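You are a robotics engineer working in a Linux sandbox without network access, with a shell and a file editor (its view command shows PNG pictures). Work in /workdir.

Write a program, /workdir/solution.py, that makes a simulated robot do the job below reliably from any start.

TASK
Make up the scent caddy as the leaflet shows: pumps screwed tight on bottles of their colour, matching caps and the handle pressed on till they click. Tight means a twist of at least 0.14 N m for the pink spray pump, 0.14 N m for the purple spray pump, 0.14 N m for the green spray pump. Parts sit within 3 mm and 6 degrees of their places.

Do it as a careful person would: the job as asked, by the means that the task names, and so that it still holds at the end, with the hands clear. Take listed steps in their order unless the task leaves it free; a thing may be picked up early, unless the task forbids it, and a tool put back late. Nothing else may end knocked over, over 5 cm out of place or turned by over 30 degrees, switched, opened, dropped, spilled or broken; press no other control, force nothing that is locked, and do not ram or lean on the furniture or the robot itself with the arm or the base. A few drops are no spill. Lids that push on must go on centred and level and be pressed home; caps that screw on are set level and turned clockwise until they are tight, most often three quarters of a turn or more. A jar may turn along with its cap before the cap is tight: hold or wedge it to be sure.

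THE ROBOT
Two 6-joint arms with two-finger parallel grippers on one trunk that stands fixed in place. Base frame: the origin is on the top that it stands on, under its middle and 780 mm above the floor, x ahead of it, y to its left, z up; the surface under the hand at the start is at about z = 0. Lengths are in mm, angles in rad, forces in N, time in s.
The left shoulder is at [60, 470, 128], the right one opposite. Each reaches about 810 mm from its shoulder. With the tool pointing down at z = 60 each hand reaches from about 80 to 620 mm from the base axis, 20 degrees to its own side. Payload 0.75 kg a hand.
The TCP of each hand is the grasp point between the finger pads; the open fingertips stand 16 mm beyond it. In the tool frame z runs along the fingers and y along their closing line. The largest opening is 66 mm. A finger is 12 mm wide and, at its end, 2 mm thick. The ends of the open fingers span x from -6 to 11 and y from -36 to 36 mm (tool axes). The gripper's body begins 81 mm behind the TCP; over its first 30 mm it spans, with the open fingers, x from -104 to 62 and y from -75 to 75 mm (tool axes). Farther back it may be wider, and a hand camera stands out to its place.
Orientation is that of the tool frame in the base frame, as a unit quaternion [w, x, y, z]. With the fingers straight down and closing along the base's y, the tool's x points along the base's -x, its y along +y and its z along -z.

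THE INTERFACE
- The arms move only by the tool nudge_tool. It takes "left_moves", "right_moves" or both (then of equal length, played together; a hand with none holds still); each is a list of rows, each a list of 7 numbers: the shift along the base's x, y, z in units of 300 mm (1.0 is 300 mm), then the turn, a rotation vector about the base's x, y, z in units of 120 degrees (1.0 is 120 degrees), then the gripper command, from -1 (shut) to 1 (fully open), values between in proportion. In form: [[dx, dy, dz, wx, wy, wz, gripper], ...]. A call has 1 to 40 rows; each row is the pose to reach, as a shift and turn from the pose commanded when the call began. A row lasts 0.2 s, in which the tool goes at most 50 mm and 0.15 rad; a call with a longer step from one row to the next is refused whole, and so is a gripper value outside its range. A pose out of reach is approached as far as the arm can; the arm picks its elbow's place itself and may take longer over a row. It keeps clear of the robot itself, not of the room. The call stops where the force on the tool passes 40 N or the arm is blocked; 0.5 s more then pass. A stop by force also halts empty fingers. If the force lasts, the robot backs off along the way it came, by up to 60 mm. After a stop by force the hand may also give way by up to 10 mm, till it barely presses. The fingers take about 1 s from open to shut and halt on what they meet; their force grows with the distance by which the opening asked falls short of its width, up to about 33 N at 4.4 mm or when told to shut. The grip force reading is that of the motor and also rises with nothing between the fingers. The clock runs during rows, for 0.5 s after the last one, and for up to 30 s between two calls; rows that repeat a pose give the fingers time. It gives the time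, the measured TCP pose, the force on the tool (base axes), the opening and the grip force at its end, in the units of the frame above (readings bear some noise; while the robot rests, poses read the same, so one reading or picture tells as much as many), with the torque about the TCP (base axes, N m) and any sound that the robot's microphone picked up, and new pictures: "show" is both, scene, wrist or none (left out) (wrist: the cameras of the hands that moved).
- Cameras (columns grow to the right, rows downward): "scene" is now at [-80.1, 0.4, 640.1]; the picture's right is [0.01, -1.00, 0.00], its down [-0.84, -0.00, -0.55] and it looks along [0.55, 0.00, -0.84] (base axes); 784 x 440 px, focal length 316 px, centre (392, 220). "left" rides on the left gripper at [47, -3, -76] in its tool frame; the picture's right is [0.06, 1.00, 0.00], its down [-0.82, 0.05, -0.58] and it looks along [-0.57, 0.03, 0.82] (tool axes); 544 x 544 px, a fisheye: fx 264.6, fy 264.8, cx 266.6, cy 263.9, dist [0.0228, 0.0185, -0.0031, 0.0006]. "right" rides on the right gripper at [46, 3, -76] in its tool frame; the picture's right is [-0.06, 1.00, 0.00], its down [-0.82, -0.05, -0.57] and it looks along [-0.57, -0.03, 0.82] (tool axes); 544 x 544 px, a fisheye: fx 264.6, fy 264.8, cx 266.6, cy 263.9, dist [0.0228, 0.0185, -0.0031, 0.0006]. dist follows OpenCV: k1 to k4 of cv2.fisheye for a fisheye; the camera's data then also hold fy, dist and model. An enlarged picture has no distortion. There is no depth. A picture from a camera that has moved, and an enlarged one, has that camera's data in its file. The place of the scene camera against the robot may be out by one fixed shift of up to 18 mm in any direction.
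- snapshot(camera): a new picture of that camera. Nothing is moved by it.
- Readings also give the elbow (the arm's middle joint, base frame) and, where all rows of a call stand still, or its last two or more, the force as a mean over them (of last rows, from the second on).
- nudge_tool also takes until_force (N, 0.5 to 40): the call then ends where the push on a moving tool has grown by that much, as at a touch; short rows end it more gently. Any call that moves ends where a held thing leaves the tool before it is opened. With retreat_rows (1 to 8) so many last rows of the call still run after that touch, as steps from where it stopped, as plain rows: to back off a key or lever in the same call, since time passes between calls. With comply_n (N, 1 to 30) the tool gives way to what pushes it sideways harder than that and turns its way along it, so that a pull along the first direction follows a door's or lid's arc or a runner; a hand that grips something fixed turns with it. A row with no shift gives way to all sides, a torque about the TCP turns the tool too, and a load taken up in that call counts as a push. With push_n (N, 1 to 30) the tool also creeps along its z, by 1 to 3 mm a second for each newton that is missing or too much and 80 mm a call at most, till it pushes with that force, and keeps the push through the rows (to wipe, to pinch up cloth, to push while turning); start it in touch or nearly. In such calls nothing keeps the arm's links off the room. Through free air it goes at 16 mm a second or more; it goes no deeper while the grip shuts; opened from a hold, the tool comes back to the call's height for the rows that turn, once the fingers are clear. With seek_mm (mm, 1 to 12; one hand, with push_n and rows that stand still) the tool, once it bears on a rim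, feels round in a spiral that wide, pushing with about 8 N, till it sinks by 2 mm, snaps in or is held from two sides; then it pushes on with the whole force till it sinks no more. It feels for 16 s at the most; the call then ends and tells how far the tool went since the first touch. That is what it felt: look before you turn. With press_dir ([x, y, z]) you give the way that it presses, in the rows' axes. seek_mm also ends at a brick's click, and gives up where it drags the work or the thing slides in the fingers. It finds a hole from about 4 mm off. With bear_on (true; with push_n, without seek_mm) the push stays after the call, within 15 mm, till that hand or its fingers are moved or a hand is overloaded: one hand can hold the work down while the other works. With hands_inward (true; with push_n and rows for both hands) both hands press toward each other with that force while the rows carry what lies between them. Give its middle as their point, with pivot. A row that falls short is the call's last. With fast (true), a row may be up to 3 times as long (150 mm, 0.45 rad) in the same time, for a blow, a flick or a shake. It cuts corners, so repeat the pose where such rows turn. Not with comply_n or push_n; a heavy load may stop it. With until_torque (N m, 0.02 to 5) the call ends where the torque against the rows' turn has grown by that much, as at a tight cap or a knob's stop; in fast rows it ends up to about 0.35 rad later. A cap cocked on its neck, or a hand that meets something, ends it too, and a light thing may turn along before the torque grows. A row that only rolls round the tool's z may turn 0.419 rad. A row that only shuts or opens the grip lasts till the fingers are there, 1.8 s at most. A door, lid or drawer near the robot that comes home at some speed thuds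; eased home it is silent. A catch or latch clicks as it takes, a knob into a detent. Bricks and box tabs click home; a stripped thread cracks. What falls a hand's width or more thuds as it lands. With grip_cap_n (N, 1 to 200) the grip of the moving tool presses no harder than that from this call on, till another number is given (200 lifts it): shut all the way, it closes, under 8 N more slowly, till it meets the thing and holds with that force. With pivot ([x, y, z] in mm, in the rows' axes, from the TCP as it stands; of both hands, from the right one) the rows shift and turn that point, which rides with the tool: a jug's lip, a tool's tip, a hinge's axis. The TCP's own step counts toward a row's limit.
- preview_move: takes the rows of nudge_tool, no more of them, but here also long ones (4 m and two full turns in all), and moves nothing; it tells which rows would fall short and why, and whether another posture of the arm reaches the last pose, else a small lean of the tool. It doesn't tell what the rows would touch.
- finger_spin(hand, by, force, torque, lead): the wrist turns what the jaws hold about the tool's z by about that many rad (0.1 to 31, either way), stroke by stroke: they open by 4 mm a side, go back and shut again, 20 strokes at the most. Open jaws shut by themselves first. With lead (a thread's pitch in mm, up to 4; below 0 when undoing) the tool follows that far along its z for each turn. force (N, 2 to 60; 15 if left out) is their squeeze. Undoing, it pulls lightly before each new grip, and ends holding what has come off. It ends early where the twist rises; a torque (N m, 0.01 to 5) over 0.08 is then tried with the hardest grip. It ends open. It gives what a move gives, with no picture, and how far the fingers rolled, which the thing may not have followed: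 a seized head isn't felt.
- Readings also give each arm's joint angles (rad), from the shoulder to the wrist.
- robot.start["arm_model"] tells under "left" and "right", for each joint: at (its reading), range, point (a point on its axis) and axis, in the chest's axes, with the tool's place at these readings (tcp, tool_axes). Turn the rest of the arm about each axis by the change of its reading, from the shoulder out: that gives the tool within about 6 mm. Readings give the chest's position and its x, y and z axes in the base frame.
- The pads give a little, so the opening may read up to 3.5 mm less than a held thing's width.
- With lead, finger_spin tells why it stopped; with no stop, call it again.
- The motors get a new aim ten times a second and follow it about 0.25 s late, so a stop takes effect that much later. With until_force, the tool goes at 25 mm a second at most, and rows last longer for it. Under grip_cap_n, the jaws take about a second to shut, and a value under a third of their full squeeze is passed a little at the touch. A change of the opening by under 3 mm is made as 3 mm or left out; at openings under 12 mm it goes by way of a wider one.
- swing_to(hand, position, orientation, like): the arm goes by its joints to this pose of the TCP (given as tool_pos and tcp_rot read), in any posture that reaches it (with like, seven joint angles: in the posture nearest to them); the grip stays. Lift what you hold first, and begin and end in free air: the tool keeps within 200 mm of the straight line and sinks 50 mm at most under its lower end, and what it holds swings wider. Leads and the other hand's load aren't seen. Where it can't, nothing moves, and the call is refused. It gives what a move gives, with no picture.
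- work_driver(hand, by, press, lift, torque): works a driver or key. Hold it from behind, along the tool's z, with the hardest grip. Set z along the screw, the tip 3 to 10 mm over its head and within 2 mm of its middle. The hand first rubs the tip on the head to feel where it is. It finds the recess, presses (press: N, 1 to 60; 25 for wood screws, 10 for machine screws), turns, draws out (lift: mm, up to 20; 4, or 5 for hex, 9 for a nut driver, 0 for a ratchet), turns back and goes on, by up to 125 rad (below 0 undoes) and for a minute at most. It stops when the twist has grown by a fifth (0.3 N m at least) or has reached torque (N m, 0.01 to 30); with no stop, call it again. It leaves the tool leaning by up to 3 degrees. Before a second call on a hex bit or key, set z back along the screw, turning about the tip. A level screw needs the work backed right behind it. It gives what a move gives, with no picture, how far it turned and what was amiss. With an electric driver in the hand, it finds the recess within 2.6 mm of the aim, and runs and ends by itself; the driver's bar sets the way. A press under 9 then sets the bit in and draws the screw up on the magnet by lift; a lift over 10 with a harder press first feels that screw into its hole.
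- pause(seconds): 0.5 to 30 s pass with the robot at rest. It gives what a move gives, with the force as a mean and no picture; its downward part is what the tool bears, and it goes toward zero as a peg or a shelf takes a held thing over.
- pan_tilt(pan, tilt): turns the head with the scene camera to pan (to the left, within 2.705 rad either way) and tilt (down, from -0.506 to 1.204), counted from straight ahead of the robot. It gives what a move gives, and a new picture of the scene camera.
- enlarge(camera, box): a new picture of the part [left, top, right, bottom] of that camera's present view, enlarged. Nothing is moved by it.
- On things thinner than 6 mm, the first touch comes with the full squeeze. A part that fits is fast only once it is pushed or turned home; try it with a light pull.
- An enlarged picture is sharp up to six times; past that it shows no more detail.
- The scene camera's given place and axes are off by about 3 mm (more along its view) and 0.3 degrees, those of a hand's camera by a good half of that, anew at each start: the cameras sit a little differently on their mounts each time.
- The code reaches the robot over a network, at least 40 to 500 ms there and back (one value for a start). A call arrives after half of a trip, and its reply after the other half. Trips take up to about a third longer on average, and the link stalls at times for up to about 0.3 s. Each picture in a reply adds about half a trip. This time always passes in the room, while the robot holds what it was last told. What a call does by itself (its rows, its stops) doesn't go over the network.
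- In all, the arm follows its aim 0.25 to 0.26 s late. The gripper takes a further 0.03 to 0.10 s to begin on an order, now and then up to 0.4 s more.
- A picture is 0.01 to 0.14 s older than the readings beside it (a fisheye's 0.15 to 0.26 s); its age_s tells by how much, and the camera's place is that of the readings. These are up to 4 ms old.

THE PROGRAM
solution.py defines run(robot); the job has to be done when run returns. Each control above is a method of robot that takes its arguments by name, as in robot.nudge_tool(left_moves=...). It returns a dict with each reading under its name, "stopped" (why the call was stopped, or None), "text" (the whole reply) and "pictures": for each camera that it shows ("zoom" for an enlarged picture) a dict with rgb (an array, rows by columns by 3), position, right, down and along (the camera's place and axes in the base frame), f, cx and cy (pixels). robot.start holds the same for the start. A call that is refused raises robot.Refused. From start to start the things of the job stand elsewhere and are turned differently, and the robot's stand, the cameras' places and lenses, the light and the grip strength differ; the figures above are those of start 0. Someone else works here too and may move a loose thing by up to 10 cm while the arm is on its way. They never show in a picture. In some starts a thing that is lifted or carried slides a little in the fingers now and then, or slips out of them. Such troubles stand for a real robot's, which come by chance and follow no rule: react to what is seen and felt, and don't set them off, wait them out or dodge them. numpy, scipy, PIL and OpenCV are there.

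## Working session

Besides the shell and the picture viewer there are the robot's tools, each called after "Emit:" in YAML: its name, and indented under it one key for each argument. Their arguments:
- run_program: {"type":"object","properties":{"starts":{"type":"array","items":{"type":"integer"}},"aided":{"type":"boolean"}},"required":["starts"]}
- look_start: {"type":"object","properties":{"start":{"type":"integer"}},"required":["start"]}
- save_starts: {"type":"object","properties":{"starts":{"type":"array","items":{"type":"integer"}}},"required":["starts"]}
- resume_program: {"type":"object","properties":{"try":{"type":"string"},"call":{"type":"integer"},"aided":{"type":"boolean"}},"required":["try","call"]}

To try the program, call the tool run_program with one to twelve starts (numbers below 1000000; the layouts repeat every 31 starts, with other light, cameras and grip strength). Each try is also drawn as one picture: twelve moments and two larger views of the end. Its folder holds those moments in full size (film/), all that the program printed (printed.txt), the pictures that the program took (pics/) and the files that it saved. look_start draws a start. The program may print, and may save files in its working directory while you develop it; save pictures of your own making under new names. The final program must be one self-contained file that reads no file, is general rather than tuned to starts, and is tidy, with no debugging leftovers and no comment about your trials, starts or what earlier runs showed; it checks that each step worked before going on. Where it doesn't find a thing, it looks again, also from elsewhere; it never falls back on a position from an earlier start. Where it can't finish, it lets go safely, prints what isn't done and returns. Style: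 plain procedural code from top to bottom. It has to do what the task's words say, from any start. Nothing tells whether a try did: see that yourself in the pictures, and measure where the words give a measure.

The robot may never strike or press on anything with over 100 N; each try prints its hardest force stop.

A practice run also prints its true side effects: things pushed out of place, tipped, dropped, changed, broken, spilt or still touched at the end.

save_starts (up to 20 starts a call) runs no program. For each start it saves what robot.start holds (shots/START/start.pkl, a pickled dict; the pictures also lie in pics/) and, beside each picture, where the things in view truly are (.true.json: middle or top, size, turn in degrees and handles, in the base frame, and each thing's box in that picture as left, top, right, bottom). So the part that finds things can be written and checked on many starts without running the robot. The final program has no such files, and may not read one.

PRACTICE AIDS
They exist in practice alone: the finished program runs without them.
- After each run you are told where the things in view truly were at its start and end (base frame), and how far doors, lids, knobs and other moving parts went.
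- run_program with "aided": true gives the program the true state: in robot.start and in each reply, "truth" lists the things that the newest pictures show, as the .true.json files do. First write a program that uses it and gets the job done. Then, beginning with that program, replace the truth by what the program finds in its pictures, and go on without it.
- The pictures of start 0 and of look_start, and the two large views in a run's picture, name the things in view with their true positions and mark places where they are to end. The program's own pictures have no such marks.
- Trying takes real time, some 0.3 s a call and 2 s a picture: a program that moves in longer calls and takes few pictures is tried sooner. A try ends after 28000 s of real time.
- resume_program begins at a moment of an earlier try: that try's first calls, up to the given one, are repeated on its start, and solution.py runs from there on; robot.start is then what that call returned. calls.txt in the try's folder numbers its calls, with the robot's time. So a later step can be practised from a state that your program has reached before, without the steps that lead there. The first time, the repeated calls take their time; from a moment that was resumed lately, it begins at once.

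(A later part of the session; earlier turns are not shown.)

Emit:
run_program:
  starts: [37573,862155,512017,467652,372340,520452,592571,123794,486229,985621,896380]

```text
start 37573: the program ran to its end; ended at 1297 s after 903 calls; force stops 0; side effects: none; picture: runs/048_start37573/film.png
truly, at the start (base frame, mm): pink scent bottle middle [305.0, 225.0, 57.0], turned -90.0 degrees; purple scent bottle middle [305.0, 150.0, 57.0], turned -90.0 degrees; green scent bottle middle [305.0, 300.0, 57.0], turned -90.0 degrees; pink spray pump middle [385.0, -327.0, 71.0], turned -90.0 degrees; purple spray pump middle [385.0, -265.0, 71.0], turned -90.0 degrees; green spray pump middle [385.0, -203.0, 71.0], turned -90.0 degrees; pink dust cap middle [236.0, -419.0, 12.0], turned 2.0 degrees; purple dust cap middle [315.0, -389.0, 22.0], turned 129.0 degrees; green dust cap middle [290.0, -203.0, 22.0], turned -90.0 degrees; grey carrying handle middle [420.0, 225.0, 84.0], turned -90.0 degrees; white bottle holder middle [335.0, -20.0, 31.0], turned -90.0 degrees; scent sprayer board middle [345.0, -20.0, 43.0], turned -90.0 degrees; spray head middle [624.0, -415.0, 111.0], turned 152.0 degrees; bunch of keys middle [207.0, -444.0, 4.0], turned -90.0 degrees; heat dial middle [674.0, -214.0, 101.0], turned to 0.0 degrees (shut 0.0, open 270.0); right brass key middle [231.0, -481.0, 2.0], turned to -60.0 degrees (shut -60.0, open 60.0)
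truly, at the end (base frame, mm): pink scent bottle middle [335.0, 42.0, 61.0], turned -91.0 degrees; purple scent bottle middle [335.0, -21.0, 61.0], turned -90.0 degrees; green scent bottle middle [335.0, -83.0, 61.0], turned -90.0 degrees; pink spray pump middle [335.0, 42.0, 80.0], turned -103.0 degrees; purple spray pump middle [335.0, -21.0, 80.0], turned -102.0 degrees; green spray pump middle [335.0, -83.0, 80.0], turned -97.0 degrees; pink dust cap middle [335.0, 42.0, 125.0], turned -84.0 degrees; purple dust cap middle [335.0, -21.0, 125.0], turned -115.0 degrees; green dust cap middle [335.0, -83.0, 125.0], turned -68.0 degrees; grey carrying handle middle [335.0, -21.0, 114.0], turned -90.0 degrees; bunch of keys middle [207.0, -444.0, 4.0], turned -90.0 degrees; left brass key middle [200.0, -468.0, 2.0], turned to -60.0 degrees (shut -60.0, open 60.0); right brass key middle [231.0, -481.0, 2.0], turned to -60.0 degrees (shut -60.0, open 60.0); folded blue jersey middle [405.0, -648.0, 93.0], turned -91.0 degrees; folded brown cloth middle [427.0, -675.0, 119.0], its own corners [[293.0, -564.0, 117.0], [295.0, -570.0, 119.0], [299.0, -571.0, 121.0], [306.0, -567.0, 122.0]], 27% lying open; folded teal batik headscarf middle [429.0, -684.0, 126.0], its own corners [[308.0, -580.0, 125.0], [309.0, -586.0, 126.0], [314.0, -586.0, 128.0], [320.0, -583.0, 129.0]], 27% lying open
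truly, parts that move: heat dial turns from 0 (shut) to 270 (open) degrees: 0 at the start, 0 to 0 on the way, 0 at the end; right brass key turns from -60 (shut) to 60 (open) degrees: -60 at the start, -60 to -60 on the way, -60 at the end; left brass key turns from -60 (shut) to 60 (open) degrees: -60 at the start, -60 to -60 on the way, -60 at the end; spray trigger turns from 0 (shut) to 20 (open) degrees: -0 at the start, -0 to -0 on the way, -0 at the end
The caddy is made up.

start 862155: the program ran to its end; ended at 1300 s after 881 calls; force stops 0; side effects: none; picture: runs/048_start862155/film.png
truly, at the start (base frame, mm): pink scent bottle middle [305.0, 225.0, 57.0], turned -90.0 degrees; purple scent bottle middle [305.0, 150.0, 57.0], turned -90.0 degrees; green scent bottle middle [305.0, 300.0, 57.0], turned -90.0 degrees; pink spray pump middle [385.0, -327.0, 71.0], turned -90.0 degrees; purple spray pump middle [385.0, -265.0, 71.0], turned -90.0 degrees; green spray pump middle [385.0, -203.0, 71.0], turned -90.0 degrees; pink dust cap middle [229.0, -415.0, 12.0], turned 180.0 degrees; purple dust cap middle [291.0, -430.0, 13.0], turned -165.0 degrees; green dust cap middle [290.0, -203.0, 22.0], turned -90.0 degrees; grey carrying handle middle [420.0, 225.0, 84.0], turned -90.0 degrees; white bottle holder middle [335.0, -20.0, 31.0], turned -90.0 degrees; scent sprayer board middle [345.0, -20.0, 43.0], turned -90.0 degrees; leaflet middle [630.0, 150.0, 133.0], turned -90.0 degrees; bunch of keys middle [207.0, -444.0, 4.0], turned -90.0 degrees; left brass key middle [200.0, -468.0, 2.0], turned to -60.0 degrees (shut -60.0, open 60.0); right brass key middle [231.0, -481.0, 2.0], turned to -60.0 degrees (shut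 -60.0, open 60.0)
truly, at the end (base frame, mm): pink scent bottle middle [335.0, 42.0, 61.0], turned -90.0 degrees; purple scent bottle middle [335.0, -20.0, 61.0], turned -90.0 degrees; green scent bottle middle [334.0, -83.0, 61.0], turned -90.0 degrees; pink spray pump middle [335.0, 42.0, 80.0], turned -105.0 degrees; purple spray pump middle [335.0, -20.0, 80.0], turned -105.0 degrees; green spray pump middle [334.0, -83.0, 80.0], turned -114.0 degrees; pink dust cap middle [335.0, 42.0, 125.0], turned -54.0 degrees; purple dust cap middle [335.0, -20.0, 125.0], turned -16.0 degrees; green dust cap middle [334.0, -83.0, 125.0], turned -57.0 degrees; grey carrying handle middle [335.0, -21.0, 114.0], turned -90.0 degrees; bunch of keys middle [207.0, -444.0, 4.0], turned -90.0 degrees; left brass key middle [200.0, -468.0, 2.0], turned to -60.0 degrees (shut -60.0, open 60.0); right brass key middle [231.0, -481.0, 2.0], turned to -60.0 degrees (shut -60.0, open 60.0); folded blue jersey middle [405.0, -648.0, 93.0], turned -91.0 degrees; folded brown cloth middle [427.0, -675.0, 119.0], its own corners [[293.0, -564.0, 117.0], [295.0, -570.0, 119.0], [299.0, -571.0, 121.0], [306.0, -567.0, 122.0]], 27% lying open; folded teal batik headscarf middle [429.0, -684.0, 126.0], its own corners [[308.0, -580.0, 125.0], [309.0, -586.0, 126.0], [314.0, -586.0, 128.0], [320.0, -583.0, 129.0]], 27% lying open
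truly, parts that move: left brass key turns from -60 (shut) to 60 (open) degrees: -60 at the start, -60 to -60 on the way, -60 at the end; right brass key turns from -60 (shut) to 60 (open) degrees: -60 at the start, -60 to -60 on the way, -60 at the end; heat dial turns from 0 (shut) to 270 (open) degrees: 0 at the start, 0 to 0 on the way, 0 at the end; spray trigger turns from 0 (shut) to 20 (open) degrees: -0 at the start, -0 to -0 on the way, -0 at the end
The caddy is made up.

start 512017: the program ran to its end; ended at 1258 s after 897 calls; force stops 0; side effects: none; picture: runs/048_start512017/film.png
truly, at the start (base frame, mm): pink scent bottle middle [305.0, 275.0, 57.0], turned -90.0 degrees; purple scent bottle middle [305.0, 200.0, 57.0], turned -90.0 degrees; green scent bottle middle [305.0, 350.0, 57.0], turned -90.0 degrees; pink spray pump middle [385.0, -277.0, 71.0], turned -90.0 degrees; purple spray pump middle [385.0, -215.0, 71.0], turned -90.0 degrees; green spray pump middle [385.0, -153.0, 71.0], turned -90.0 degrees; pink dust cap middle [290.0, -277.0, 22.0], turned -90.0 degrees; purple dust cap middle [285.0, -367.0, 12.0], turned -180.0 degrees; green dust cap middle [290.0, -153.0, 22.0], turned -90.0 degrees; grey carrying handle middle [420.0, 275.0, 84.0], turned -90.0 degrees; white bottle holder middle [335.0, 30.0, 31.0], turned -90.0 degrees; scent sprayer board middle [345.0, 30.0, 43.0], turned -90.0 degrees; leaflet middle [630.0, 200.0, 133.0], turned -90.0 degrees; bunch of keys middle [208.0, -394.0, 4.0], turned -90.0 degrees; spray head middle [624.0, -365.0, 111.0], turned 152.0 degrees; heat dial middle [674.0, -163.0, 101.0], turned to 0.0 degrees (shut 0.0, open 270.0)
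truly, at the end (base frame, mm): pink scent bottle middle [336.0, 93.0, 61.0], turned -90.0 degrees; purple scent bottle middle [335.0, 31.0, 61.0], turned -91.0 degrees; green scent bottle middle [334.0, -32.0, 61.0], turned -90.0 degrees; pink spray pump middle [336.0, 93.0, 80.0], turned -10.0 degrees; purple spray pump middle [335.0, 31.0, 80.0], turned -133.0 degrees; green spray pump middle [334.0, -32.0, 80.0], turned -41.0 degrees; pink dust cap middle [335.0, 93.0, 125.0], turned 36.0 degrees; purple dust cap middle [335.0, 31.0, 125.0], turned 80.0 degrees; green dust cap middle [334.0, -32.0, 125.0], turned -14.0 degrees; grey carrying handle middle [335.0, 31.0, 114.0], turned -90.0 degrees; bunch of keys middle [208.0, -394.0, 4.0], turned -90.0 degrees; right brass key middle [231.0, -431.0, 2.0], turned to -60.0 degrees (shut -60.0, open 60.0); left brass key middle [200.0, -418.0, 2.0], turned to -60.0 degrees (shut -60.0, open 60.0); folded blue jersey middle [405.0, -598.0, 93.0], turned -91.0 degrees; folded brown cloth middle [427.0, -625.0, 119.0], its own corners [[293.0, -514.0, 117.0], [295.0, -520.0, 119.0], [299.0, -521.0, 121.0], [306.0, -517.0, 122.0]], 27% lying open; folded teal batik headscarf middle [429.0, -634.0, 126.0], its own corners [[309.0, -530.0, 125.0], [310.0, -536.0, 126.0], [314.0, -536.0, 128.0], [320.0, -533.0, 129.0]], 27% lying open
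truly, parts that move: heat dial turns from 0 (shut) to 270 (open) degrees: 0 at the start, 0 to 0 on the way, 0 at the end; left brass key turns from -60 (shut) to 60 (open) degrees: -60 at the start, -60 to -60 on the way, -60 at the end; right brass key turns from -60 (shut) to 60 (open) degrees: -60 at the start, -60 to -60 on the way, -60 at the end; spray trigger turns from 0 (shut) to 20 (open) degrees: -0 at the start, -0 to -0 on the way, -0 at the end
The caddy is made up.

start 467652: the program ran to its end; ended at 1503 s after 876 calls; force stops 0; side effects: none; picture: runs/048_start467652/film.png
truly, at the start (base frame, mm): pink scent bottle middle [305.0, 225.0, 57.0], turned -90.0 degrees; purple scent bottle middle [305.0, 150.0, 57.0], turned -90.0 degrees; green scent bottle middle [305.0, 300.0, 57.0], turned -90.0 degrees; pink spray pump middle [385.0, -327.0, 71.0], turned -90.0 degrees; purple spray pump middle [385.0, -265.0, 71.0], turned -90.0 degrees; green spray pump middle [385.0, -203.0, 71.0], turned -90.0 degrees; pink dust cap middle [236.0, -412.0, 12.0], turned 3.0 degrees; purple dust cap middle [358.0, -438.0, 13.0], turned 153.0 degrees; green dust cap middle [290.0, -203.0, 22.0], turned -90.0 degrees; grey carrying handle middle [420.0, 225.0, 84.0], turned -90.0 degrees; white bottle holder middle [335.0, -20.0, 31.0], turned -90.0 degrees; scent sprayer board middle [345.0, -20.0, 43.0], turned -90.0 degrees; leaflet middle [630.0, 150.0, 133.0], turned -90.0 degrees; bunch of keys middle [207.0, -444.0, 4.0], turned -90.0 degrees; left brass key middle [200.0, -468.0, 2.0], turned to -60.0 degrees (shut -60.0, open 60.0); right brass key middle [231.0, -481.0, 2.0], turned to -60.0 degrees (shut -60.0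, open 60.0)
truly, at the end (base frame, mm): pink scent bottle middle [334.0, 42.0, 61.0], turned -90.0 degrees; purple scent bottle middle [335.0, -20.0, 61.0], turned -90.0 degrees; green scent bottle middle [335.0, -83.0, 61.0], turned -90.0 degrees; pink spray pump middle [334.0, 42.0, 80.0], turned -103.0 degrees; purple spray pump middle [335.0, -20.0, 80.0], turned -103.0 degrees; green spray pump middle [335.0, -83.0, 80.0], turned -114.0 degrees; pink dust cap middle [334.0, 42.0, 125.0], turned -145.0 degrees; purple dust cap middle [335.0, -20.0, 125.0], turned -30.0 degrees; green dust cap middle [335.0, -83.0, 125.0], turned -67.0 degrees; grey carrying handle middle [335.0, -21.0, 114.0], turned -90.0 degrees; bunch of keys middle [207.0, -444.0, 4.0], turned -90.0 degrees; left brass key middle [200.0, -468.0, 2.0], turned to -60.0 degrees (shut -60.0, open 60.0); right brass key middle [231.0, -481.0, 2.0], turned to -60.0 degrees (shut -60.0, open 60.0); folded blue jersey middle [405.0, -648.0, 93.0], turned -91.0 degrees; folded brown cloth middle [427.0, -675.0, 119.0], its own corners [[293.0, -564.0, 117.0], [295.0, -570.0, 119.0], [299.0, -571.0, 121.0], [306.0, -567.0, 122.0]], 27% lying open; folded teal batik headscarf middle [429.0, -684.0, 126.0], its own corners [[308.0, -580.0, 125.0], [309.0, -586.0, 126.0], [314.0, -586.0, 128.0], [320.0, -583.0, 129.0]], 27% lying open
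truly, parts that move: left brass key turns from -60 (shut) to 60 (open) degrees: -60 at the start, -60 to -60 on the way, -60 at the end; right brass key turns from -60 (shut) to 60 (open) degrees: -60 at the start, -60 to -60 on the way, -60 at the end; heat dial turns from 0 (shut) to 270 (open) degrees: 0 at the start, 0 to 0 on the way, 0 at the end; spray trigger turns from 0 (shut) to 20 (open) degrees: -0 at the start, -0 to -0 on the way, -0 at the end
The caddy is made up.

start 372340: the program ran to its end; ended at 1219 s after 840 calls; force stops 0; side effects: none; picture: runs/048_start372340/film.png
truly, at the start (base frame, mm): pink scent bottle middle [305.0, 225.0, 57.0], turned -90.0 degrees; purple scent bottle middle [305.0, 150.0, 57.0], turned -90.0 degrees; green scent bottle middle [305.0, 300.0, 57.0], turned -90.0 degrees; pink spray pump middle [385.0, -327.0, 71.0], turned -90.0 degrees; purple spray pump middle [385.0, -265.0, 71.0], turned -90.0 degrees; green spray pump middle [385.0, -203.0, 71.0], turned -90.0 degrees; pink dust cap middle [290.0, -327.0, 22.0], turned -90.0 degrees; purple dust cap middle [312.0, -420.0, 13.0], turned -129.0 degrees; green dust cap middle [290.0, -203.0, 22.0], turned -90.0 degrees; grey carrying handle middle [420.0, 225.0, 84.0], turned -90.0 degrees; white bottle holder middle [335.0, -20.0, 31.0], turned -90.0 degrees; scent sprayer board middle [345.0, -20.0, 43.0], turned -90.0 degrees; leaflet middle [630.0, 150.0, 133.0], turned -90.0 degrees; bunch of keys middle [207.0, -444.0, 4.0], turned -90.0 degrees; left brass key middle [200.0, -468.0, 2.0], turned to -60.0 degrees (shut -60.0, open 60.0); right brass key middle [231.0, -481.0, 2.0], turned to -60.0 degrees (shut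 -60.0, open 60.0)
truly, at the end (base frame, mm): pink scent bottle middle [334.0, 42.0, 61.0], turned -90.0 degrees; purple scent bottle middle [334.0, -20.0, 61.0], turned -91.0 degrees; green scent bottle middle [334.0, -82.0, 61.0], turned -90.0 degrees; pink spray pump middle [334.0, 42.0, 80.0], turned 1.0 degrees; purple spray pump middle [334.0, -20.0, 80.0], turned -102.0 degrees; green spray pump middle [334.0, -82.0, 80.0], turned -104.0 degrees; pink dust cap middle [334.0, 42.0, 125.0], turned 69.0 degrees; purple dust cap middle [334.0, -20.0, 125.0], turned -22.0 degrees; green dust cap middle [334.0, -82.0, 125.0], turned -56.0 degrees; grey carrying handle middle [335.0, -21.0, 114.0], turned -90.0 degrees; bunch of keys middle [207.0, -444.0, 4.0], turned -90.0 degrees; left brass key middle [200.0, -468.0, 2.0], turned to -60.0 degrees (shut -60.0, open 60.0); right brass key middle [231.0, -481.0, 2.0], turned to -60.0 degrees (shut -60.0, open 60.0); folded blue jersey middle [405.0, -648.0, 93.0], turned -91.0 degrees; folded brown cloth middle [427.0, -675.0, 119.0], its own corners [[293.0, -564.0, 117.0], [295.0, -570.0, 119.0], [299.0, -571.0, 121.0], [306.0, -567.0, 122.0]], 27% lying open; folded teal batik headscarf middle [429.0, -684.0, 126.0], its own corners [[308.0, -580.0, 125.0], [309.0, -586.0, 126.0], [314.0, -586.0, 128.0], [320.0, -583.0, 129.0]], 27% lying open
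truly, parts that move: left brass key turns from -60 (shut) to 60 (open) degrees: -60 at the start, -60 to -60 on the way, -60 at the end; right brass key turns from -60 (shut) to 60 (open) degrees: -60 at the start, -60 to -60 on the way, -60 at the end; heat dial turns from 0 (shut) to 270 (open) degrees: 0 at the start, 0 to 0 on the way, 0 at the end; spray trigger turns from 0 (shut) to 20 (open) degrees: -0 at the start, -0 to -0 on the way, -0 at the end
The caddy is made up.

start 520452: the program ran to its end; ended at 1273 s after 845 calls; force stops 0; side effects: none; picture: runs/048_start520452/film.png
truly, at the start (base frame, mm): pink scent bottle middle [305.0, 225.0, 57.0], turned -90.0 degrees; purple scent bottle middle [305.0, 150.0, 57.0], turned -90.0 degrees; green scent bottle middle [305.0, 300.0, 57.0], turned -90.0 degrees; pink spray pump middle [385.0, -327.0, 71.0], turned -90.0 degrees; purple spray pump middle [385.0, -265.0, 71.0], turned -90.0 degrees; green spray pump middle [385.0, -203.0, 71.0], turned -90.0 degrees; pink dust cap middle [290.0, -327.0, 22.0], turned -90.0 degrees; purple dust cap middle [296.0, -407.0, 13.0], turned 90.0 degrees; green dust cap middle [290.0, -203.0, 22.0], turned -90.0 degrees; grey carrying handle middle [420.0, 225.0, 84.0], turned -90.0 degrees; white bottle holder middle [335.0, -20.0, 31.0], turned -90.0 degrees; spray head middle [624.0, -415.0, 111.0], turned 152.0 degrees; scent sprayer board middle [345.0, -20.0, 43.0], turned -90.0 degrees; purple spray bottle middle [621.0, -414.0, 81.0], turned 152.0 degrees; heat dial middle [674.0, -214.0, 101.0], turned to 0.0 degrees (shut 0.0, open 270.0); leaflet middle [630.0, 150.0, 133.0], turned -90.0 degrees
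truly, at the end (base frame, mm): pink scent bottle middle [335.0, 42.0, 61.0], turned -90.0 degrees; purple scent bottle middle [335.0, -21.0, 61.0], turned -90.0 degrees; green scent bottle middle [336.0, -83.0, 61.0], turned -90.0 degrees; pink spray pump middle [335.0, 42.0, 80.0], turned -102.0 degrees; purple spray pump middle [335.0, -21.0, 80.0], turned -104.0 degrees; green spray pump middle [336.0, -83.0, 80.0], turned -113.0 degrees; pink dust cap middle [335.0, 42.0, 125.0], turned 63.0 degrees; purple dust cap middle [335.0, -21.0, 125.0], turned -143.0 degrees; green dust cap middle [336.0, -83.0, 125.0], turned -93.0 degrees; grey carrying handle middle [335.0, -21.0, 114.0], turned -90.0 degrees; bunch of keys middle [207.0, -444.0, 4.0], turned -90.0 degrees; left brass key middle [200.0, -468.0, 2.0], turned to -60.0 degrees (shut -60.0, open 60.0); right brass key middle [231.0, -481.0, 2.0], turned to -60.0 degrees (shut -60.0, open 60.0); folded blue jersey middle [405.0, -648.0, 93.0], turned -91.0 degrees; folded brown cloth middle [427.0, -675.0, 119.0], its own corners [[293.0, -564.0, 117.0], [295.0, -570.0, 119.0], [299.0, -571.0, 121.0], [306.0, -567.0, 122.0]], 27% lying open; folded teal batik headscarf middle [429.0, -684.0, 126.0], its own corners [[308.0, -580.0, 125.0], [309.0, -586.0, 126.0], [314.0, -586.0, 128.0], [320.0, -583.0, 129.0]], 27% lying open
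truly, parts that move: heat dial turns from 0 (shut) to 270 (open) degrees: 0 at the start, 0 to 0 on the way, 0 at the end; left brass key turns from -60 (shut) to 60 (open) degrees: -60 at the start, -60 to -60 on the way, -60 at the end; right brass key turns from -60 (shut) to 60 (open) degrees: -60 at the start, -60 to -60 on the way, -60 at the end; spray trigger turns from 0 (shut) to 20 (open) degrees: -0 at the start, -0 to -0 on the way, -0 at the end
The caddy is made up.

start 592571: the program ran to its end; ended at 1172 s after 812 calls; force stops 0; side effects: none; picture: runs/048_start592571/film.png
truly, at the start (base frame, mm): pink scent bottle middle [305.0, 225.0, 57.0], turned -90.0 degrees; purple scent bottle middle [305.0, 150.0, 57.0], turned -90.0 degrees; green scent bottle middle [305.0, 300.0, 57.0], turned -90.0 degrees; pink spray pump middle [385.0, -327.0, 71.0], turned -90.0 degrees; purple spray pump middle [385.0, -265.0, 71.0], turned -90.0 degrees; green spray pump middle [385.0, -203.0, 71.0], turned -90.0 degrees; pink dust cap middle [290.0, -327.0, 22.0], turned -90.0 degrees; purple dust cap middle [261.0, -417.0, 13.0], turned 10.0 degrees; green dust cap middle [290.0, -203.0, 22.0], turned -90.0 degrees; grey carrying handle middle [420.0, 225.0, 84.0], turned -90.0 degrees; white bottle holder middle [335.0, -20.0, 31.0], turned -90.0 degrees; scent sprayer board middle [345.0, -20.0, 43.0], turned -90.0 degrees; leaflet middle [630.0, 150.0, 133.0], turned -90.0 degrees; bunch of keys middle [207.0, -444.0, 4.0], turned -90.0 degrees; left brass key middle [200.0, -468.0, 2.0], turned to -60.0 degrees (shut -60.0, open 60.0); right brass key middle [231.0, -481.0, 2.0], turned to -60.0 degrees (shut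 -60.0, open 60.0)
truly, at the end (base frame, mm): pink scent bottle middle [334.0, 42.0, 61.0], turned -90.0 degrees; purple scent bottle middle [335.0, -20.0, 61.0], turned -90.0 degrees; green scent bottle middle [334.0, -82.0, 61.0], turned -90.0 degrees; pink spray pump middle [334.0, 42.0, 80.0], turned -100.0 degrees; purple spray pump middle [335.0, -20.0, 80.0], turned -99.0 degrees; green spray pump middle [334.0, -82.0, 80.0], turned -98.0 degrees; pink dust cap middle [334.0, 42.0, 125.0], turned 67.0 degrees; purple dust cap middle [335.0, -20.0, 125.0], turned 106.0 degrees; green dust cap middle [334.0, -82.0, 125.0], turned -70.0 degrees; grey carrying handle middle [335.0, -20.0, 114.0], turned -90.0 degrees; bunch of keys middle [207.0, -444.0, 4.0], turned -90.0 degrees; left brass key middle [200.0, -468.0, 2.0], turned to -60.0 degrees (shut -60.0, open 60.0); right brass key middle [231.0, -481.0, 2.0], turned to -60.0 degrees (shut -60.0, open 60.0); folded blue jersey middle [405.0, -648.0, 93.0], turned -91.0 degrees; folded brown cloth middle [427.0, -675.0, 119.0], its own corners [[293.0, -564.0, 117.0], [295.0, -570.0, 119.0], [299.0, -571.0, 121.0], [306.0, -567.0, 122.0]], 27% lying open; folded teal batik headscarf middle [429.0, -684.0, 126.0], its own corners [[308.0, -580.0, 125.0], [309.0, -586.0, 126.0], [314.0, -586.0, 128.0], [320.0, -583.0, 129.0]], 27% lying open
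truly, parts that move: left brass key turns from -60 (shut) to 60 (open) degrees: -60 at the start, -60 to -60 on the way, -60 at the end; right brass key turns from -60 (shut) to 60 (open) degrees: -60 at the start, -60 to -60 on the way, -60 at the end; heat dial turns from 0 (shut) to 270 (open) degrees: 0 at the start, 0 to 0 on the way, 0 at the end; spray trigger turns from 0 (shut) to 20 (open) degrees: -0 at the start, -0 to -0 on the way, -0 at the end
The caddy is made up.

start 123794: the program ran to its end; ended at 1142 s after 838 calls; force stops 0; side effects: none; picture: runs/048_start123794/film.png
truly, at the start (base frame, mm): pink scent bottle middle [305.0, 225.0, 57.0], turned -90.0 degrees; purple scent bottle middle [305.0, 150.0, 57.0], turned -90.0 degrees; green scent bottle middle [305.0, 300.0, 57.0], turned -90.0 degrees; pink spray pump middle [385.0, -327.0, 71.0], turned -90.0 degrees; purple spray pump middle [385.0, -265.0, 71.0], turned -90.0 degrees; green spray pump middle [385.0, -203.0, 71.0], turned -90.0 degrees; pink dust cap middle [235.0, -384.0, 22.0], turned 37.0 degrees; purple dust cap middle [290.0, -265.0, 22.0], turned -90.0 degrees; green dust cap middle [290.0, -203.0, 22.0], turned -90.0 degrees; grey carrying handle middle [420.0, 225.0, 84.0], turned -90.0 degrees; white bottle holder middle [335.0, -20.0, 31.0], turned -90.0 degrees; scent sprayer board middle [345.0, -20.0, 43.0], turned -90.0 degrees; leaflet middle [630.0, 150.0, 133.0], turned -90.0 degrees; bunch of keys middle [208.0, -444.0, 4.0], turned -90.0 degrees; left brass key middle [200.0, -468.0, 2.0], turned to -60.0 degrees (shut -60.0, open 60.0); right brass key middle [231.0, -481.0, 2.0], turned to -60.0 degrees (shut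 -60.0, open 60.0)
truly, at the end (base frame, mm): pink scent bottle middle [335.0, 42.0, 61.0], turned -90.0 degrees; purple scent bottle middle [335.0, -21.0, 61.0], turned -90.0 degrees; green scent bottle middle [335.0, -82.0, 61.0], turned -91.0 degrees; pink spray pump middle [335.0, 42.0, 80.0], turned -105.0 degrees; purple spray pump middle [335.0, -21.0, 80.0], turned -103.0 degrees; green spray pump middle [335.0, -82.0, 80.0], turned -110.0 degrees; pink dust cap middle [335.0, 42.0, 125.0], turned -151.0 degrees; purple dust cap middle [335.0, -21.0, 125.0], turned 17.0 degrees; green dust cap middle [335.0, -82.0, 125.0], turned -94.0 degrees; grey carrying handle middle [335.0, -21.0, 114.0], turned -90.0 degrees; bunch of keys middle [208.0, -444.0, 4.0], turned -90.0 degrees; left brass key middle [200.0, -468.0, 2.0], turned to -60.0 degrees (shut -60.0, open 60.0); right brass key middle [231.0, -481.0, 2.0], turned to -60.0 degrees (shut -60.0, open 60.0); folded blue jersey middle [405.0, -648.0, 93.0], turned -91.0 degrees; folded brown cloth middle [427.0, -675.0, 119.0], its own corners [[293.0, -564.0, 117.0], [295.0, -570.0, 119.0], [299.0, -571.0, 121.0], [306.0, -567.0, 122.0]], 27% lying open; folded teal batik headscarf middle [429.0, -684.0, 126.0], its own corners [[309.0, -580.0, 125.0], [310.0, -586.0, 126.0], [314.0, -586.0, 128.0], [320.0, -583.0, 129.0]], 27% lying open
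truly, parts that move: left brass key turns from -60 (shut) to 60 (open) degrees: -60 at the start, -60 to -60 on the way, -60 at the end; right brass key turns from -60 (shut) to 60 (open) degrees: -60 at the start, -60 to -60 on the way, -60 at the end; heat dial turns from 0 (shut) to 270 (open) degrees: 0 at the start, 0 to 0 on the way, 0 at the end; spray trigger turns from 0 (shut) to 20 (open) degrees: -0 at the start, -0 to -0 on the way, -0 at the end
The caddy is made up.

start 486229: the program ran to its end; ended at 1210 s after 836 calls; force stops 0; side effects: none; picture: runs/048_start486229/film.png
truly, at the start (base frame, mm): pink scent bottle middle [305.0, 225.0, 57.0], turned -90.0 degrees; purple scent bottle middle [305.0, 150.0, 57.0], turned -90.0 degrees; green scent bottle middle [305.0, 300.0, 57.0], turned -90.0 degrees; pink spray pump middle [385.0, -327.0, 71.0], turned -90.0 degrees; purple spray pump middle [385.0, -265.0, 71.0], turned -90.0 degrees; green spray pump middle [385.0, -203.0, 71.0], turned -90.0 degrees; pink dust cap middle [315.0, -386.0, 22.0], turned -120.0 degrees; purple dust cap middle [290.0, -265.0, 22.0], turned -90.0 degrees; green dust cap middle [290.0, -203.0, 22.0], turned -90.0 degrees; grey carrying handle middle [420.0, 225.0, 84.0], turned -90.0 degrees; white bottle holder middle [335.0, -20.0, 31.0], turned -90.0 degrees; scent sprayer board middle [345.0, -20.0, 43.0], turned -90.0 degrees; leaflet middle [630.0, 150.0, 133.0], turned -90.0 degrees; bunch of keys middle [207.0, -444.0, 4.0], turned -90.0 degrees; left brass key middle [200.0, -468.0, 2.0], turned to -60.0 degrees (shut -60.0, open 60.0); right brass key middle [231.0, -481.0, 2.0], turned to -60.0 degrees (shut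 -60.0, open 60.0)
truly, at the end (base frame, mm): pink scent bottle middle [335.0, 41.0, 61.0], turned -90.0 degrees; purple scent bottle middle [334.0, -21.0, 61.0], turned -90.0 degrees; green scent bottle middle [334.0, -83.0, 61.0], turned -90.0 degrees; pink spray pump middle [335.0, 41.0, 80.0], turned -102.0 degrees; purple spray pump middle [334.0, -21.0, 80.0], turned -99.0 degrees; green spray pump middle [334.0, -83.0, 80.0], turned -98.0 degrees; pink dust cap middle [335.0, 41.0, 125.0], turned -7.0 degrees; purple dust cap middle [334.0, -21.0, 125.0], turned 8.0 degrees; green dust cap middle [334.0, -83.0, 125.0], turned -58.0 degrees; grey carrying handle middle [334.0, -21.0, 114.0], turned -90.0 degrees; bunch of keys middle [207.0, -444.0, 4.0], turned -90.0 degrees; left brass key middle [200.0, -468.0, 2.0], turned to -60.0 degrees (shut -60.0, open 60.0); right brass key middle [231.0, -481.0, 2.0], turned to -60.0 degrees (shut -60.0, open 60.0); folded blue jersey middle [405.0, -648.0, 93.0], turned -91.0 degrees; folded brown cloth middle [427.0, -675.0, 119.0], its own corners [[293.0, -564.0, 117.0], [295.0, -570.0, 119.0], [299.0, -571.0, 121.0], [306.0, -567.0, 122.0]], 27% lying open; folded teal batik headscarf middle [429.0, -684.0, 126.0], its own corners [[308.0, -580.0, 125.0], [309.0, -586.0, 126.0], [314.0, -586.0, 128.0], [320.0, -583.0, 129.0]], 27% lying open
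truly, parts that move: left brass key turns from -60 (shut) to 60 (open) degrees: -60 at the start, -60 to -60 on the way, -60 at the end; right brass key turns from -60 (shut) to 60 (open) degrees: -60 at the start, -60 to -60 on the way, -60 at the end; heat dial turns from 0 (shut) to 270 (open) degrees: 0 at the start, 0 to 0 on the way, 0 at the end; spray trigger turns from 0 (shut) to 20 (open) degrees: -0 at the start, -0 to -0 on the way, -0 at the end
The caddy is made up.

start 985621: the program ran to its end; ended at 1450 s after 916 calls; force stops 0; side effects: none; picture: runs/048_start985621/film.png
truly, at the start (base frame, mm): pink scent bottle middle [305.0, 225.0, 57.0], turned -90.0 degrees; purple scent bottle middle [305.0, 150.0, 57.0], turned -90.0 degrees; green scent bottle middle [305.0, 300.0, 57.0], turned -90.0 degrees; pink spray pump middle [385.0, -327.0, 71.0], turned -90.0 degrees; purple spray pump middle [385.0, -265.0, 71.0], turned -90.0 degrees; green spray pump middle [385.0, -203.0, 71.0], turned -90.0 degrees; pink dust cap middle [290.0, -327.0, 22.0], turned -90.0 degrees; purple dust cap middle [290.0, -265.0, 22.0], turned -90.0 degrees; green dust cap middle [290.0, -203.0, 22.0], turned -90.0 degrees; grey carrying handle middle [420.0, 225.0, 84.0], turned -90.0 degrees; white bottle holder middle [335.0, -20.0, 31.0], turned -90.0 degrees; scent sprayer board middle [345.0, -20.0, 43.0], turned -90.0 degrees; spray head middle [624.0, -415.0, 111.0], turned 152.0 degrees; leaflet middle [630.0, 150.0, 133.0], turned -90.0 degrees; heat dial middle [674.0, -213.0, 101.0], turned to 0.0 degrees (shut 0.0, open 270.0); bunch of keys middle [208.0, -444.0, 4.0], turned -90.0 degrees
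truly, at the end (base frame, mm): pink scent bottle middle [336.0, 42.0, 61.0], turned -90.0 degrees; purple scent bottle middle [336.0, -21.0, 61.0], turned -90.0 degrees; green scent bottle middle [336.0, -83.0, 61.0], turned -90.0 degrees; pink spray pump middle [336.0, 42.0, 80.0], turned -4.0 degrees; purple spray pump middle [336.0, -21.0, 80.0], turned -101.0 degrees; green spray pump middle [336.0, -83.0, 80.0], turned -102.0 degrees; pink dust cap middle [336.0, 42.0, 125.0], turned 17.0 degrees; purple dust cap middle [336.0, -21.0, 125.0], turned 26.0 degrees; green dust cap middle [336.0, -83.0, 125.0], turned 27.0 degrees; grey carrying handle middle [335.0, -21.0, 114.0], turned -90.0 degrees; bunch of keys middle [208.0, -444.0, 4.0], turned -90.0 degrees; left brass key middle [200.0, -468.0, 2.0], turned to -60.0 degrees (shut -60.0, open 60.0); right brass key middle [231.0, -481.0, 2.0], turned to -60.0 degrees (shut -60.0, open 60.0); folded blue jersey middle [405.0, -648.0, 93.0], turned -91.0 degrees; folded brown cloth middle [427.0, -675.0, 119.0], its own corners [[293.0, -564.0, 117.0], [295.0, -570.0, 119.0], [299.0, -571.0, 121.0], [306.0, -567.0, 122.0]], 27% lying open; folded teal batik headscarf middle [429.0, -684.0, 126.0], its own corners [[309.0, -580.0, 125.0], [310.0, -586.0, 126.0], [314.0, -586.0, 128.0], [320.0, -583.0, 129.0]], 27% lying open
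truly, parts that move: heat dial turns from 0 (shut) to 270 (open) degrees: 0 at the start, 0 to 0 on the way, 0 at the end; left brass key turns from -60 (shut) to 60 (open) degrees: -60 at the start, -60 to -60 on the way, -60 at the end; right brass key turns from -60 (shut) to 60 (open) degrees: -60 at the start, -60 to -60 on the way, -60 at the end; spray trigger turns from 0 (shut) to 20 (open) degrees: -0 at the start, -0 to -0 on the way, -0 at the end
The caddy is made up.

start 896380: the program ran to its end; ended at 1392 s after 861 calls; force stops 0; side effects: none; picture: runs/048_start896380/film.png
truly, at the start (base frame, mm): pink scent bottle middle [305.0, 225.0, 57.0], turned -90.0 degrees; purple scent bottle middle [305.0, 150.0, 57.0], turned -90.0 degrees; green scent bottle middle [305.0, 300.0, 57.0], turned -90.0 degrees; pink spray pump middle [385.0, -327.0, 71.0], turned -90.0 degrees; purple spray pump middle [385.0, -265.0, 71.0], turned -90.0 degrees; green spray pump middle [385.0, -203.0, 71.0], turned -90.0 degrees; pink dust cap middle [240.0, -418.0, 12.0], turned 7.0 degrees; purple dust cap middle [353.0, -383.0, 22.0], turned 66.0 degrees; green dust cap middle [290.0, -203.0, 22.0], turned -90.0 degrees; grey carrying handle middle [420.0, 225.0, 84.0], turned -90.0 degrees; white bottle holder middle [335.0, -20.0, 31.0], turned -90.0 degrees; scent sprayer board middle [345.0, -20.0, 43.0], turned -90.0 degrees; leaflet middle [630.0, 150.0, 133.0], turned -90.0 degrees; bunch of keys middle [207.0, -444.0, 4.0], turned -90.0 degrees; left brass key middle [200.0, -468.0, 2.0], turned to -60.0 degrees (shut -60.0, open 60.0); right brass key middle [231.0, -481.0, 2.0], turned to -60.0 degrees (shut -60.0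, open 60.0)
truly, at the end (base frame, mm): pink scent bottle middle [334.0, 42.0, 61.0], turned -90.0 degrees; purple scent bottle middle [335.0, -21.0, 61.0], turned -90.0 degrees; green scent bottle middle [335.0, -83.0, 61.0], turned -90.0 degrees; pink spray pump middle [334.0, 42.0, 80.0], turned -106.0 degrees; purple spray pump middle [335.0, -21.0, 80.0], turned -104.0 degrees; green spray pump middle [335.0, -83.0, 80.0], turned -115.0 degrees; pink dust cap middle [334.0, 42.0, 125.0], turned -172.0 degrees; purple dust cap middle [335.0, -21.0, 125.0], turned 109.0 degrees; green dust cap middle [335.0, -83.0, 125.0], turned -69.0 degrees; grey carrying handle middle [335.0, -21.0, 114.0], turned -90.0 degrees; bunch of keys middle [207.0, -444.0, 4.0], turned -90.0 degrees; left brass key middle [200.0, -468.0, 2.0], turned to -60.0 degrees (shut -60.0, open 60.0); right brass key middle [231.0, -481.0, 2.0], turned to -60.0 degrees (shut -60.0, open 60.0); folded blue jersey middle [405.0, -648.0, 93.0], turned -91.0 degrees; folded brown cloth middle [427.0, -675.0, 119.0], its own corners [[293.0, -564.0, 117.0], [295.0, -570.0, 119.0], [299.0, -571.0, 121.0], [306.0, -567.0, 122.0]], 27% lying open; folded teal batik headscarf middle [429.0, -684.0, 126.0], its own corners [[308.0, -580.0, 125.0], [309.0, -586.0, 126.0], [314.0, -586.0, 128.0], [320.0, -583.0, 129.0]], 27% lying open
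truly, parts that move: left brass key turns from -60 (shut) to 60 (open) degrees: -60 at the start, -60 to -60 on the way, -60 at the end; right brass key turns from -60 (shut) to 60 (open) degrees: -60 at the start, -60 to -60 on the way, -60 at the end; heat dial turns from 0 (shut) to 270 (open) degrees: 0 at the start, 0 to 0 on the way, 0 at the end; spray trigger turns from 0 (shut) to 20 (open) degrees: -0 at the start, -0 to -0 on the way, -0 at the end
The caddy is made up.
```

```bash
cd /workdir && d=runs/048_start896380 && ls $d && ls $d/film && ls $d/pics | tail -5 && head -5 $d/calls.txt | cut -c1-300 && echo ... && tail -8 $d/calls.txt | cut -c1-300 && echo && cat runs/04[678]_*/printed.txt | sort | uniq -c; grep -il -E "thud|crack|click|slip|left the" -r runs/04[678]_* --include=*.txt --include=*.json | head
```

```text
calls.txt
film
film.png
pics
printed.txt
solution.py
00_0s.png
01_49s.png
02_106s.png
03_153s.png
04_219s.png
05_310s.png
06_486s.png
07_682s.png
08_838s.png
09_991s.png
10_1223s.png
11_1392s.png
914_right.png
915_zoom.json
915_zoom.png
919_zoom.json
919_zoom.png
1 4.1 s nudge_tool
2 7.1 s nudge_tool
3 8.5 s pan_tilt
4 9.3 s enlarge
5 9.8 s enlarge
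...
854 1378.2 s nudge_tool
855 1380.6 s nudge_tool
856 1380.9 s snapshot
857 1381.3 s enlarge
858 1384.5 s nudge_tool
859 1387.1 s nudge_tool
860 1391.5 s nudge_tool
861 1391.7 s enlarge

     35 The caddy is made up.
```

```bash
cd /workdir && grep -n "^def " solution.py | sed -n 60,200p
```

```text
667:def clearance(moving, fixed, least=25.0):
679:def load(arm, T):
685:def topped(arm, T, height, slanting=False):
691:def sweep(arm, A, B, count):
696:def rise_by(job, arm, rise, slanting=False):
701:def open_above(arm, T, fixed):
712:def travel(job, arm, target):
725:def hand_axes(yaw, tilt):
730:def park(job, arm):
737:def set_jaws(job, arm, width, **options):
749:def world(job):
761:def close_up(job, point, width):
771:def look(job, arm, loose=None, spot=None, reaches=(20, 12, 6, 3, 3)):
810:def wooden_rectangle(picture, camera):
824:def find_board(job, pan, tilt):
845:def stances(name):
854:def without_known(job, name, picture, camera):
867:def contrast(picture, camera, name, T, shifts):
879:def candidates(job, name, picture, camera, stance):
904:def grounded(job, name, T, camera):
913:def end_for_end(T):
918:def cap_end(picture, camera, T):
930:def confirm(job, name, options, view=None):
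953:def search(job, name, picture, camera, close):
963:def survey(job):
984:def has_its_colour(job, arm, name):
993:def search_by_hand(job, arm, name):
999:def look_around(job, name):
1014:def seat(name):
1024:def grasps(name):
1036:def twins(T, kind="round"):
1041:def strain(arm, T, rise):
1050:def crowding(T, opening, fixed, slanting):
1059:def easiest(arm, tools, opening, rise, fixed, slanting=False):
1071:def ways(job, name, T, among=None, slanting=False):
1084:def shared_way(first, second):
1088:def resting_places(job, name, near):
1103:def plan_carry(job, name):
1123:def easiest_arm(job, name, spot, holds, opening):
1138:def aim(job, arm, base, offset):
1144:def miss(job, arm, base, offset, rise=0, slanting=False):
1155:def lost_hold(arm):
1159:def come_down(job, arm, base, offset, stages, loose=None, spot=None, exact=False, slanting=False):
1182:def ease_off(job, arm, margin=1):
1187:def take(job, name, plan):
1214:def release(job, arm, expected, slanting=False):
1227:def lower(job, arm, base, offset, stages, spot):
1242:def put(job, arm, base, places, stages):
1266:def set_aside(job, arm):
1273:def carry(job, name):
1290:def in_place(job, name):
1300:def bring(job, name):
1314:def roll(job, arm, angle, sink=0.0, **options):
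1321:def level(job, arm, height):
1329:def rolled(arm):
1334:def twist(job, arm):
1343:def stroke(job, arm, friction):
1362:def shake_off(job, arm):
1369:def turn_till_tight(job, arm, heights):
1385:def screw_tight(job, name):
1411:def push_down(job, arm):
1423:def press_home(job, name, clicks):
1445:def touch_down(job, arm):
1453:def let_go(job):
1464:def still_there(job, names):
1472:def run(robot):
```

```bash
cd /workdir && sed -n 1285,1493p solution.py
```

```text
    if arm["holds"]:
        raise RuntimeError(f"the {name} could not be put down")
    return landed


def in_place(job, name):
    """Whether the part was last seen sitting in its place."""
    (base, offset), kind = seat(name), kind_of(name)
    T = inv(job["poses"][base] @ offset) @ job["poses"][name]
    period = {"bottle": 360, "handle": 180}.get(kind, 1)
    turned = abs((heading(T) + period / 2) % period - period / 2)
    lowest, leeway = {"pump": (-11, 9), "cap": (-3.5, 6)}.get(kind, (-3.5, 4))
    return np.linalg.norm(T[:2, 3]) < 3.5 and lowest < T[2, 3] < 3.5 and lean(T) < leeway and turned < 5


def bring(job, name):
    """Gets the part into its place, beginning again from where it is whenever something goes wrong."""
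    for _ in range(10):
        survey(job)
        if name not in job["poses"]:
            look_around(job, name)
        if in_place(job, name) or carry(job, name) and in_place(job, name):
            job["fitted"].append(name)
            return
    raise RuntimeError(f"the {name} would not go into its place")


# ---------------------------------------------------------------- screwing and pressing

def roll(job, arm, angle, sink=0.0, **options):
    """Rolls the tool clockwise, seen from above, while it sinks by so many mm."""
    count = int(abs(angle) / (0.15 if angle > 0 else 0.35)) + 2
    parts = np.minimum(np.arange(1, count + 3) / count, 1)
    nudge(job, arm, [arm["sent"] @ pose(Z * sink * t, spin(Z * angle * t)) for t in parts], **options)


def level(job, arm, height):
    """Brings the tool back to this height, where rolling has let it sink or climb."""
    for _ in range(4):
        off = tool_pose(arm)[2, 3] - height
        if abs(off) > 3:
            glide(job, arm, raised(arm["sent"], -np.clip(off, -6, 6)), 2)


def rolled(arm):
    """The wrist's angle, counted clockwise."""
    return arm["q"][5] * np.sign(arm["axes"][5] @ arm["tcp"][:3, 2])


def twist(job, arm):
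    """The mean torque with which the wrist turns clockwise."""
    readings = []
    for _ in range(5):
        call(job, "pause", seconds=0.5)
        readings.append(-arm["moment"] @ arm["read"][:3, 2])
    return np.mean(readings)


def stroke(job, arm, friction):
    """Turns the gripped collar as far as the wrist goes, in small steps where it resists; tells whether it is tight.

    That is when it takes the full twist, or when the fingers keep slipping not far short of it.
    """
    felt, highest = [], tool_pose(arm)[2, 3] + 5
    for _ in range(30):
        if not felt or len(felt) >= 6 and max(felt[-3:]) < 0.08:
            angle, felt = 2.6 - rolled(arm), [0]
            roll(job, arm, angle, angle * PITCH / (2 * np.pi), until_torque=0.08)
        roll(job, arm, 0.09)
        felt.append(twist(job, arm) - friction)
        if felt[-1] >= TIGHT or min(felt[-6:]) >= 0.75 * TIGHT:
            return True
        if rolled(arm) > 2.6 or tool_pose(arm)[2, 3] > highest:
            break
    return False


def shake_off(job, arm):
    """Opens the fingers round the collar and rolls back on the way, as they may cling to its ribs."""
    set_jaws(job, arm, 31)
    roll(job, arm, max(-0.35, -3 - rolled(arm)))
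    set_jaws(job, arm, 42)


def turn_till_tight(job, arm, heights):
    """Turns the collar stroke by stroke, with the tool at these heights; tells whether it got tight."""
    for height in heights:
        roll(job, arm, -2.75 - rolled(arm), np.clip(tool_pose(arm)[2, 3] - height - 1, -4, 4))
        level(job, arm, height)
        roll(job, arm, 0.1)
        friction = twist(job, arm)
        set_jaws(job, arm, 0, grip_cap_n=200)
        gripped = abs(arm["width"] - 25.5) < 4
        tight = gripped and stroke(job, arm, friction)
        shake_off(job, arm)
        if tight or not gripped:
            break
    return tight


def screw_tight(job, name):
    """Screws the pump down on its bottle, which the pocket keeps from turning."""
    poses, bottle = job["poses"], seat(name)[0]
    for attempt in range(3):
        collar = poses[bottle][:3, 3] + SCREWED * Z
        rises = np.maximum(poses[name][2, 3] - collar[2] + 22 - 2 * np.arange(6), 25)
        arm, tool = easiest_arm(job, name, collar, [pose(rises[0] * Z, hand_axes(0, 0))], 42)
        set_jaws(job, arm, 42)
        travel(job, arm, raised(tool, 50))
        spot, stages, tight = collar + 20 * Z, [(30, 5), (14, 2), (0, 2.5)], False
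        offset = inv(poses[bottle]) @ tool
        if look(job, arm, spot=spot) and come_down(job, arm, bottle, offset, stages, spot=spot):
            tight = turn_till_tight(job, arm, collar[2] + rises)
            poses[name] = poses[bottle] @ pose(SCREWED * Z)
            for _ in range(3):
                if look(job, arm, {bottle: PLACED}, spot) and in_place(job, bottle):
                    break
                shake_off(job, arm)
        ease_off(job, arm)
        rise_by(job, arm, 50)
        seen = look(job, arm, {bottle: PLACED, name: PLACED}, spot) and in_place(job, bottle) and in_place(job, name)
        if seen and tight and poses[name][2, 3] - poses[bottle][2, 3] < SCREWED + 1.5 + attempt:
            return
    raise RuntimeError(f"the {name} did not get tight")


def push_down(job, arm):
    """Pushes straight down with the fingertips, harder step by step, till a click is heard."""
    clicks, start, tip = job["clicks"], inverse(arm, arm["sent"]), 16 * arm["read"][:3, 2]
    per_newton = forward(arm, arm["q"])[1].T @ np.r_[-Z, np.cross(tip, -Z)] / 1000 / STIFFNESS
    lowest = tool_pose(arm)[2, 3] - 12
    for force in range(4, 48, 3):
        stopped = glide(job, arm, forward(arm, start + force * per_newton)[0], 3)["stopped"]
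        if job["clicks"] > clicks or stopped or np.linalg.norm(arm["force"]) > 35 or tool_pose(arm)[2, 3] < lowest:
            break
    ease_off(job, arm)


def press_home(job, name, clicks):
    """Presses the cap or the handle on with shut fingers till there are more clicks than so many."""
    poses, (height, tilts) = job["poses"], (GRIP + 7, (30, 20, 40)) if name == "handle" else (CAP, (0, 10, 20))
    holds = [pose(rotation=hand_axes(0, tilt)) @ pose([-8 if tilt else -2, 0, -16]) for tilt in tilts]
    for _ in range(3):
        if job["clicks"] > clicks:
            break
        spot = apply(poses[name], height * Z)
        arm, tool = easiest_arm(job, name, spot, holds, 0)
        set_jaws(job, arm, 0, grip_cap_n=200)
        travel(job, arm, raised(tool, 40))
        offset, stages = inv(poses[name]) @ tool, [(24, 5), (12, 2), (1, 3)]
        if look(job, arm, spot=spot) and come_down(job, arm, name, offset, stages, spot=spot):
            push_down(job, arm)
        rise_by(job, arm, 45)
        look(job, arm, {name: PLACED}, spot)
    if job["clicks"] == clicks or not in_place(job, name):
        raise RuntimeError(f"the {name} did not click home")


# ---------------------------------------------------------------- the job

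def touch_down(job, arm):
    """Lowers what the hand holds by feel till it bears on something, and lets go."""
    for _ in range(60):
        if arm["force"][2] > 8 or not move_to(job, arm, raised(tool_pose(arm), -5)):
            break
    release(job, arm, tool_pose(arm) @ arm["in_hand"])


def let_go(job):
    """Puts down whatever is held and takes the hands clear."""
    for arm in job["arms"].values():
        ease_off(job, arm)
        if arm["holds"]:
            set_aside(job, arm)
        if arm["holds"]:
            touch_down(job, arm)
        park(job, arm)


def still_there(job, names):
    """Those of the fitted parts that the head's camera shows where they were left."""
    view = close_up(job, apply(job["poses"]["board"], 100 * Z), 420)
    slack = {"head": [2, 2, 1, 0.05, 0.05, 0.1], **{name: [1, 1, 1, 1, 1, 2] for name in names}}
    result = fit([(view, ["head"])], *world(job), slack, (8, 6, 3, 3))
    return [name for name in names if result["share"][name] > 0.45 or result["points"][name] < 20]


def run(robot):
    job = {"robot": robot, "arms": {side: new_arm(robot.start, side) for side in ("left", "right")},
           "poses": {}, "fitted": [], "clicks": 0}
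    done = []
    try:
        survey(job)
        for arm in job["arms"].values():
            look(job, arm, reaches=(40, 30, 20, 12, 6, 3, 3))
        for name in PARTS:
            clicks = job["clicks"]
            bring(job, name)
            if kind_of(name) == "pump":
                screw_tight(job, name)
            elif kind_of(name) != "bottle":
                press_home(job, name, clicks)
            done.append(name)
    except (RuntimeError, robot.Refused) as trouble:
        print("Stopped:", trouble)
    let_go(job)
    done = still_there(job, [name for name in done if name in job["poses"]]) if done else []
    undone = [name for name in PARTS if name not in done]
    print("Not done: " + ", ".join(undone) if undone else "The caddy is made up.")
```

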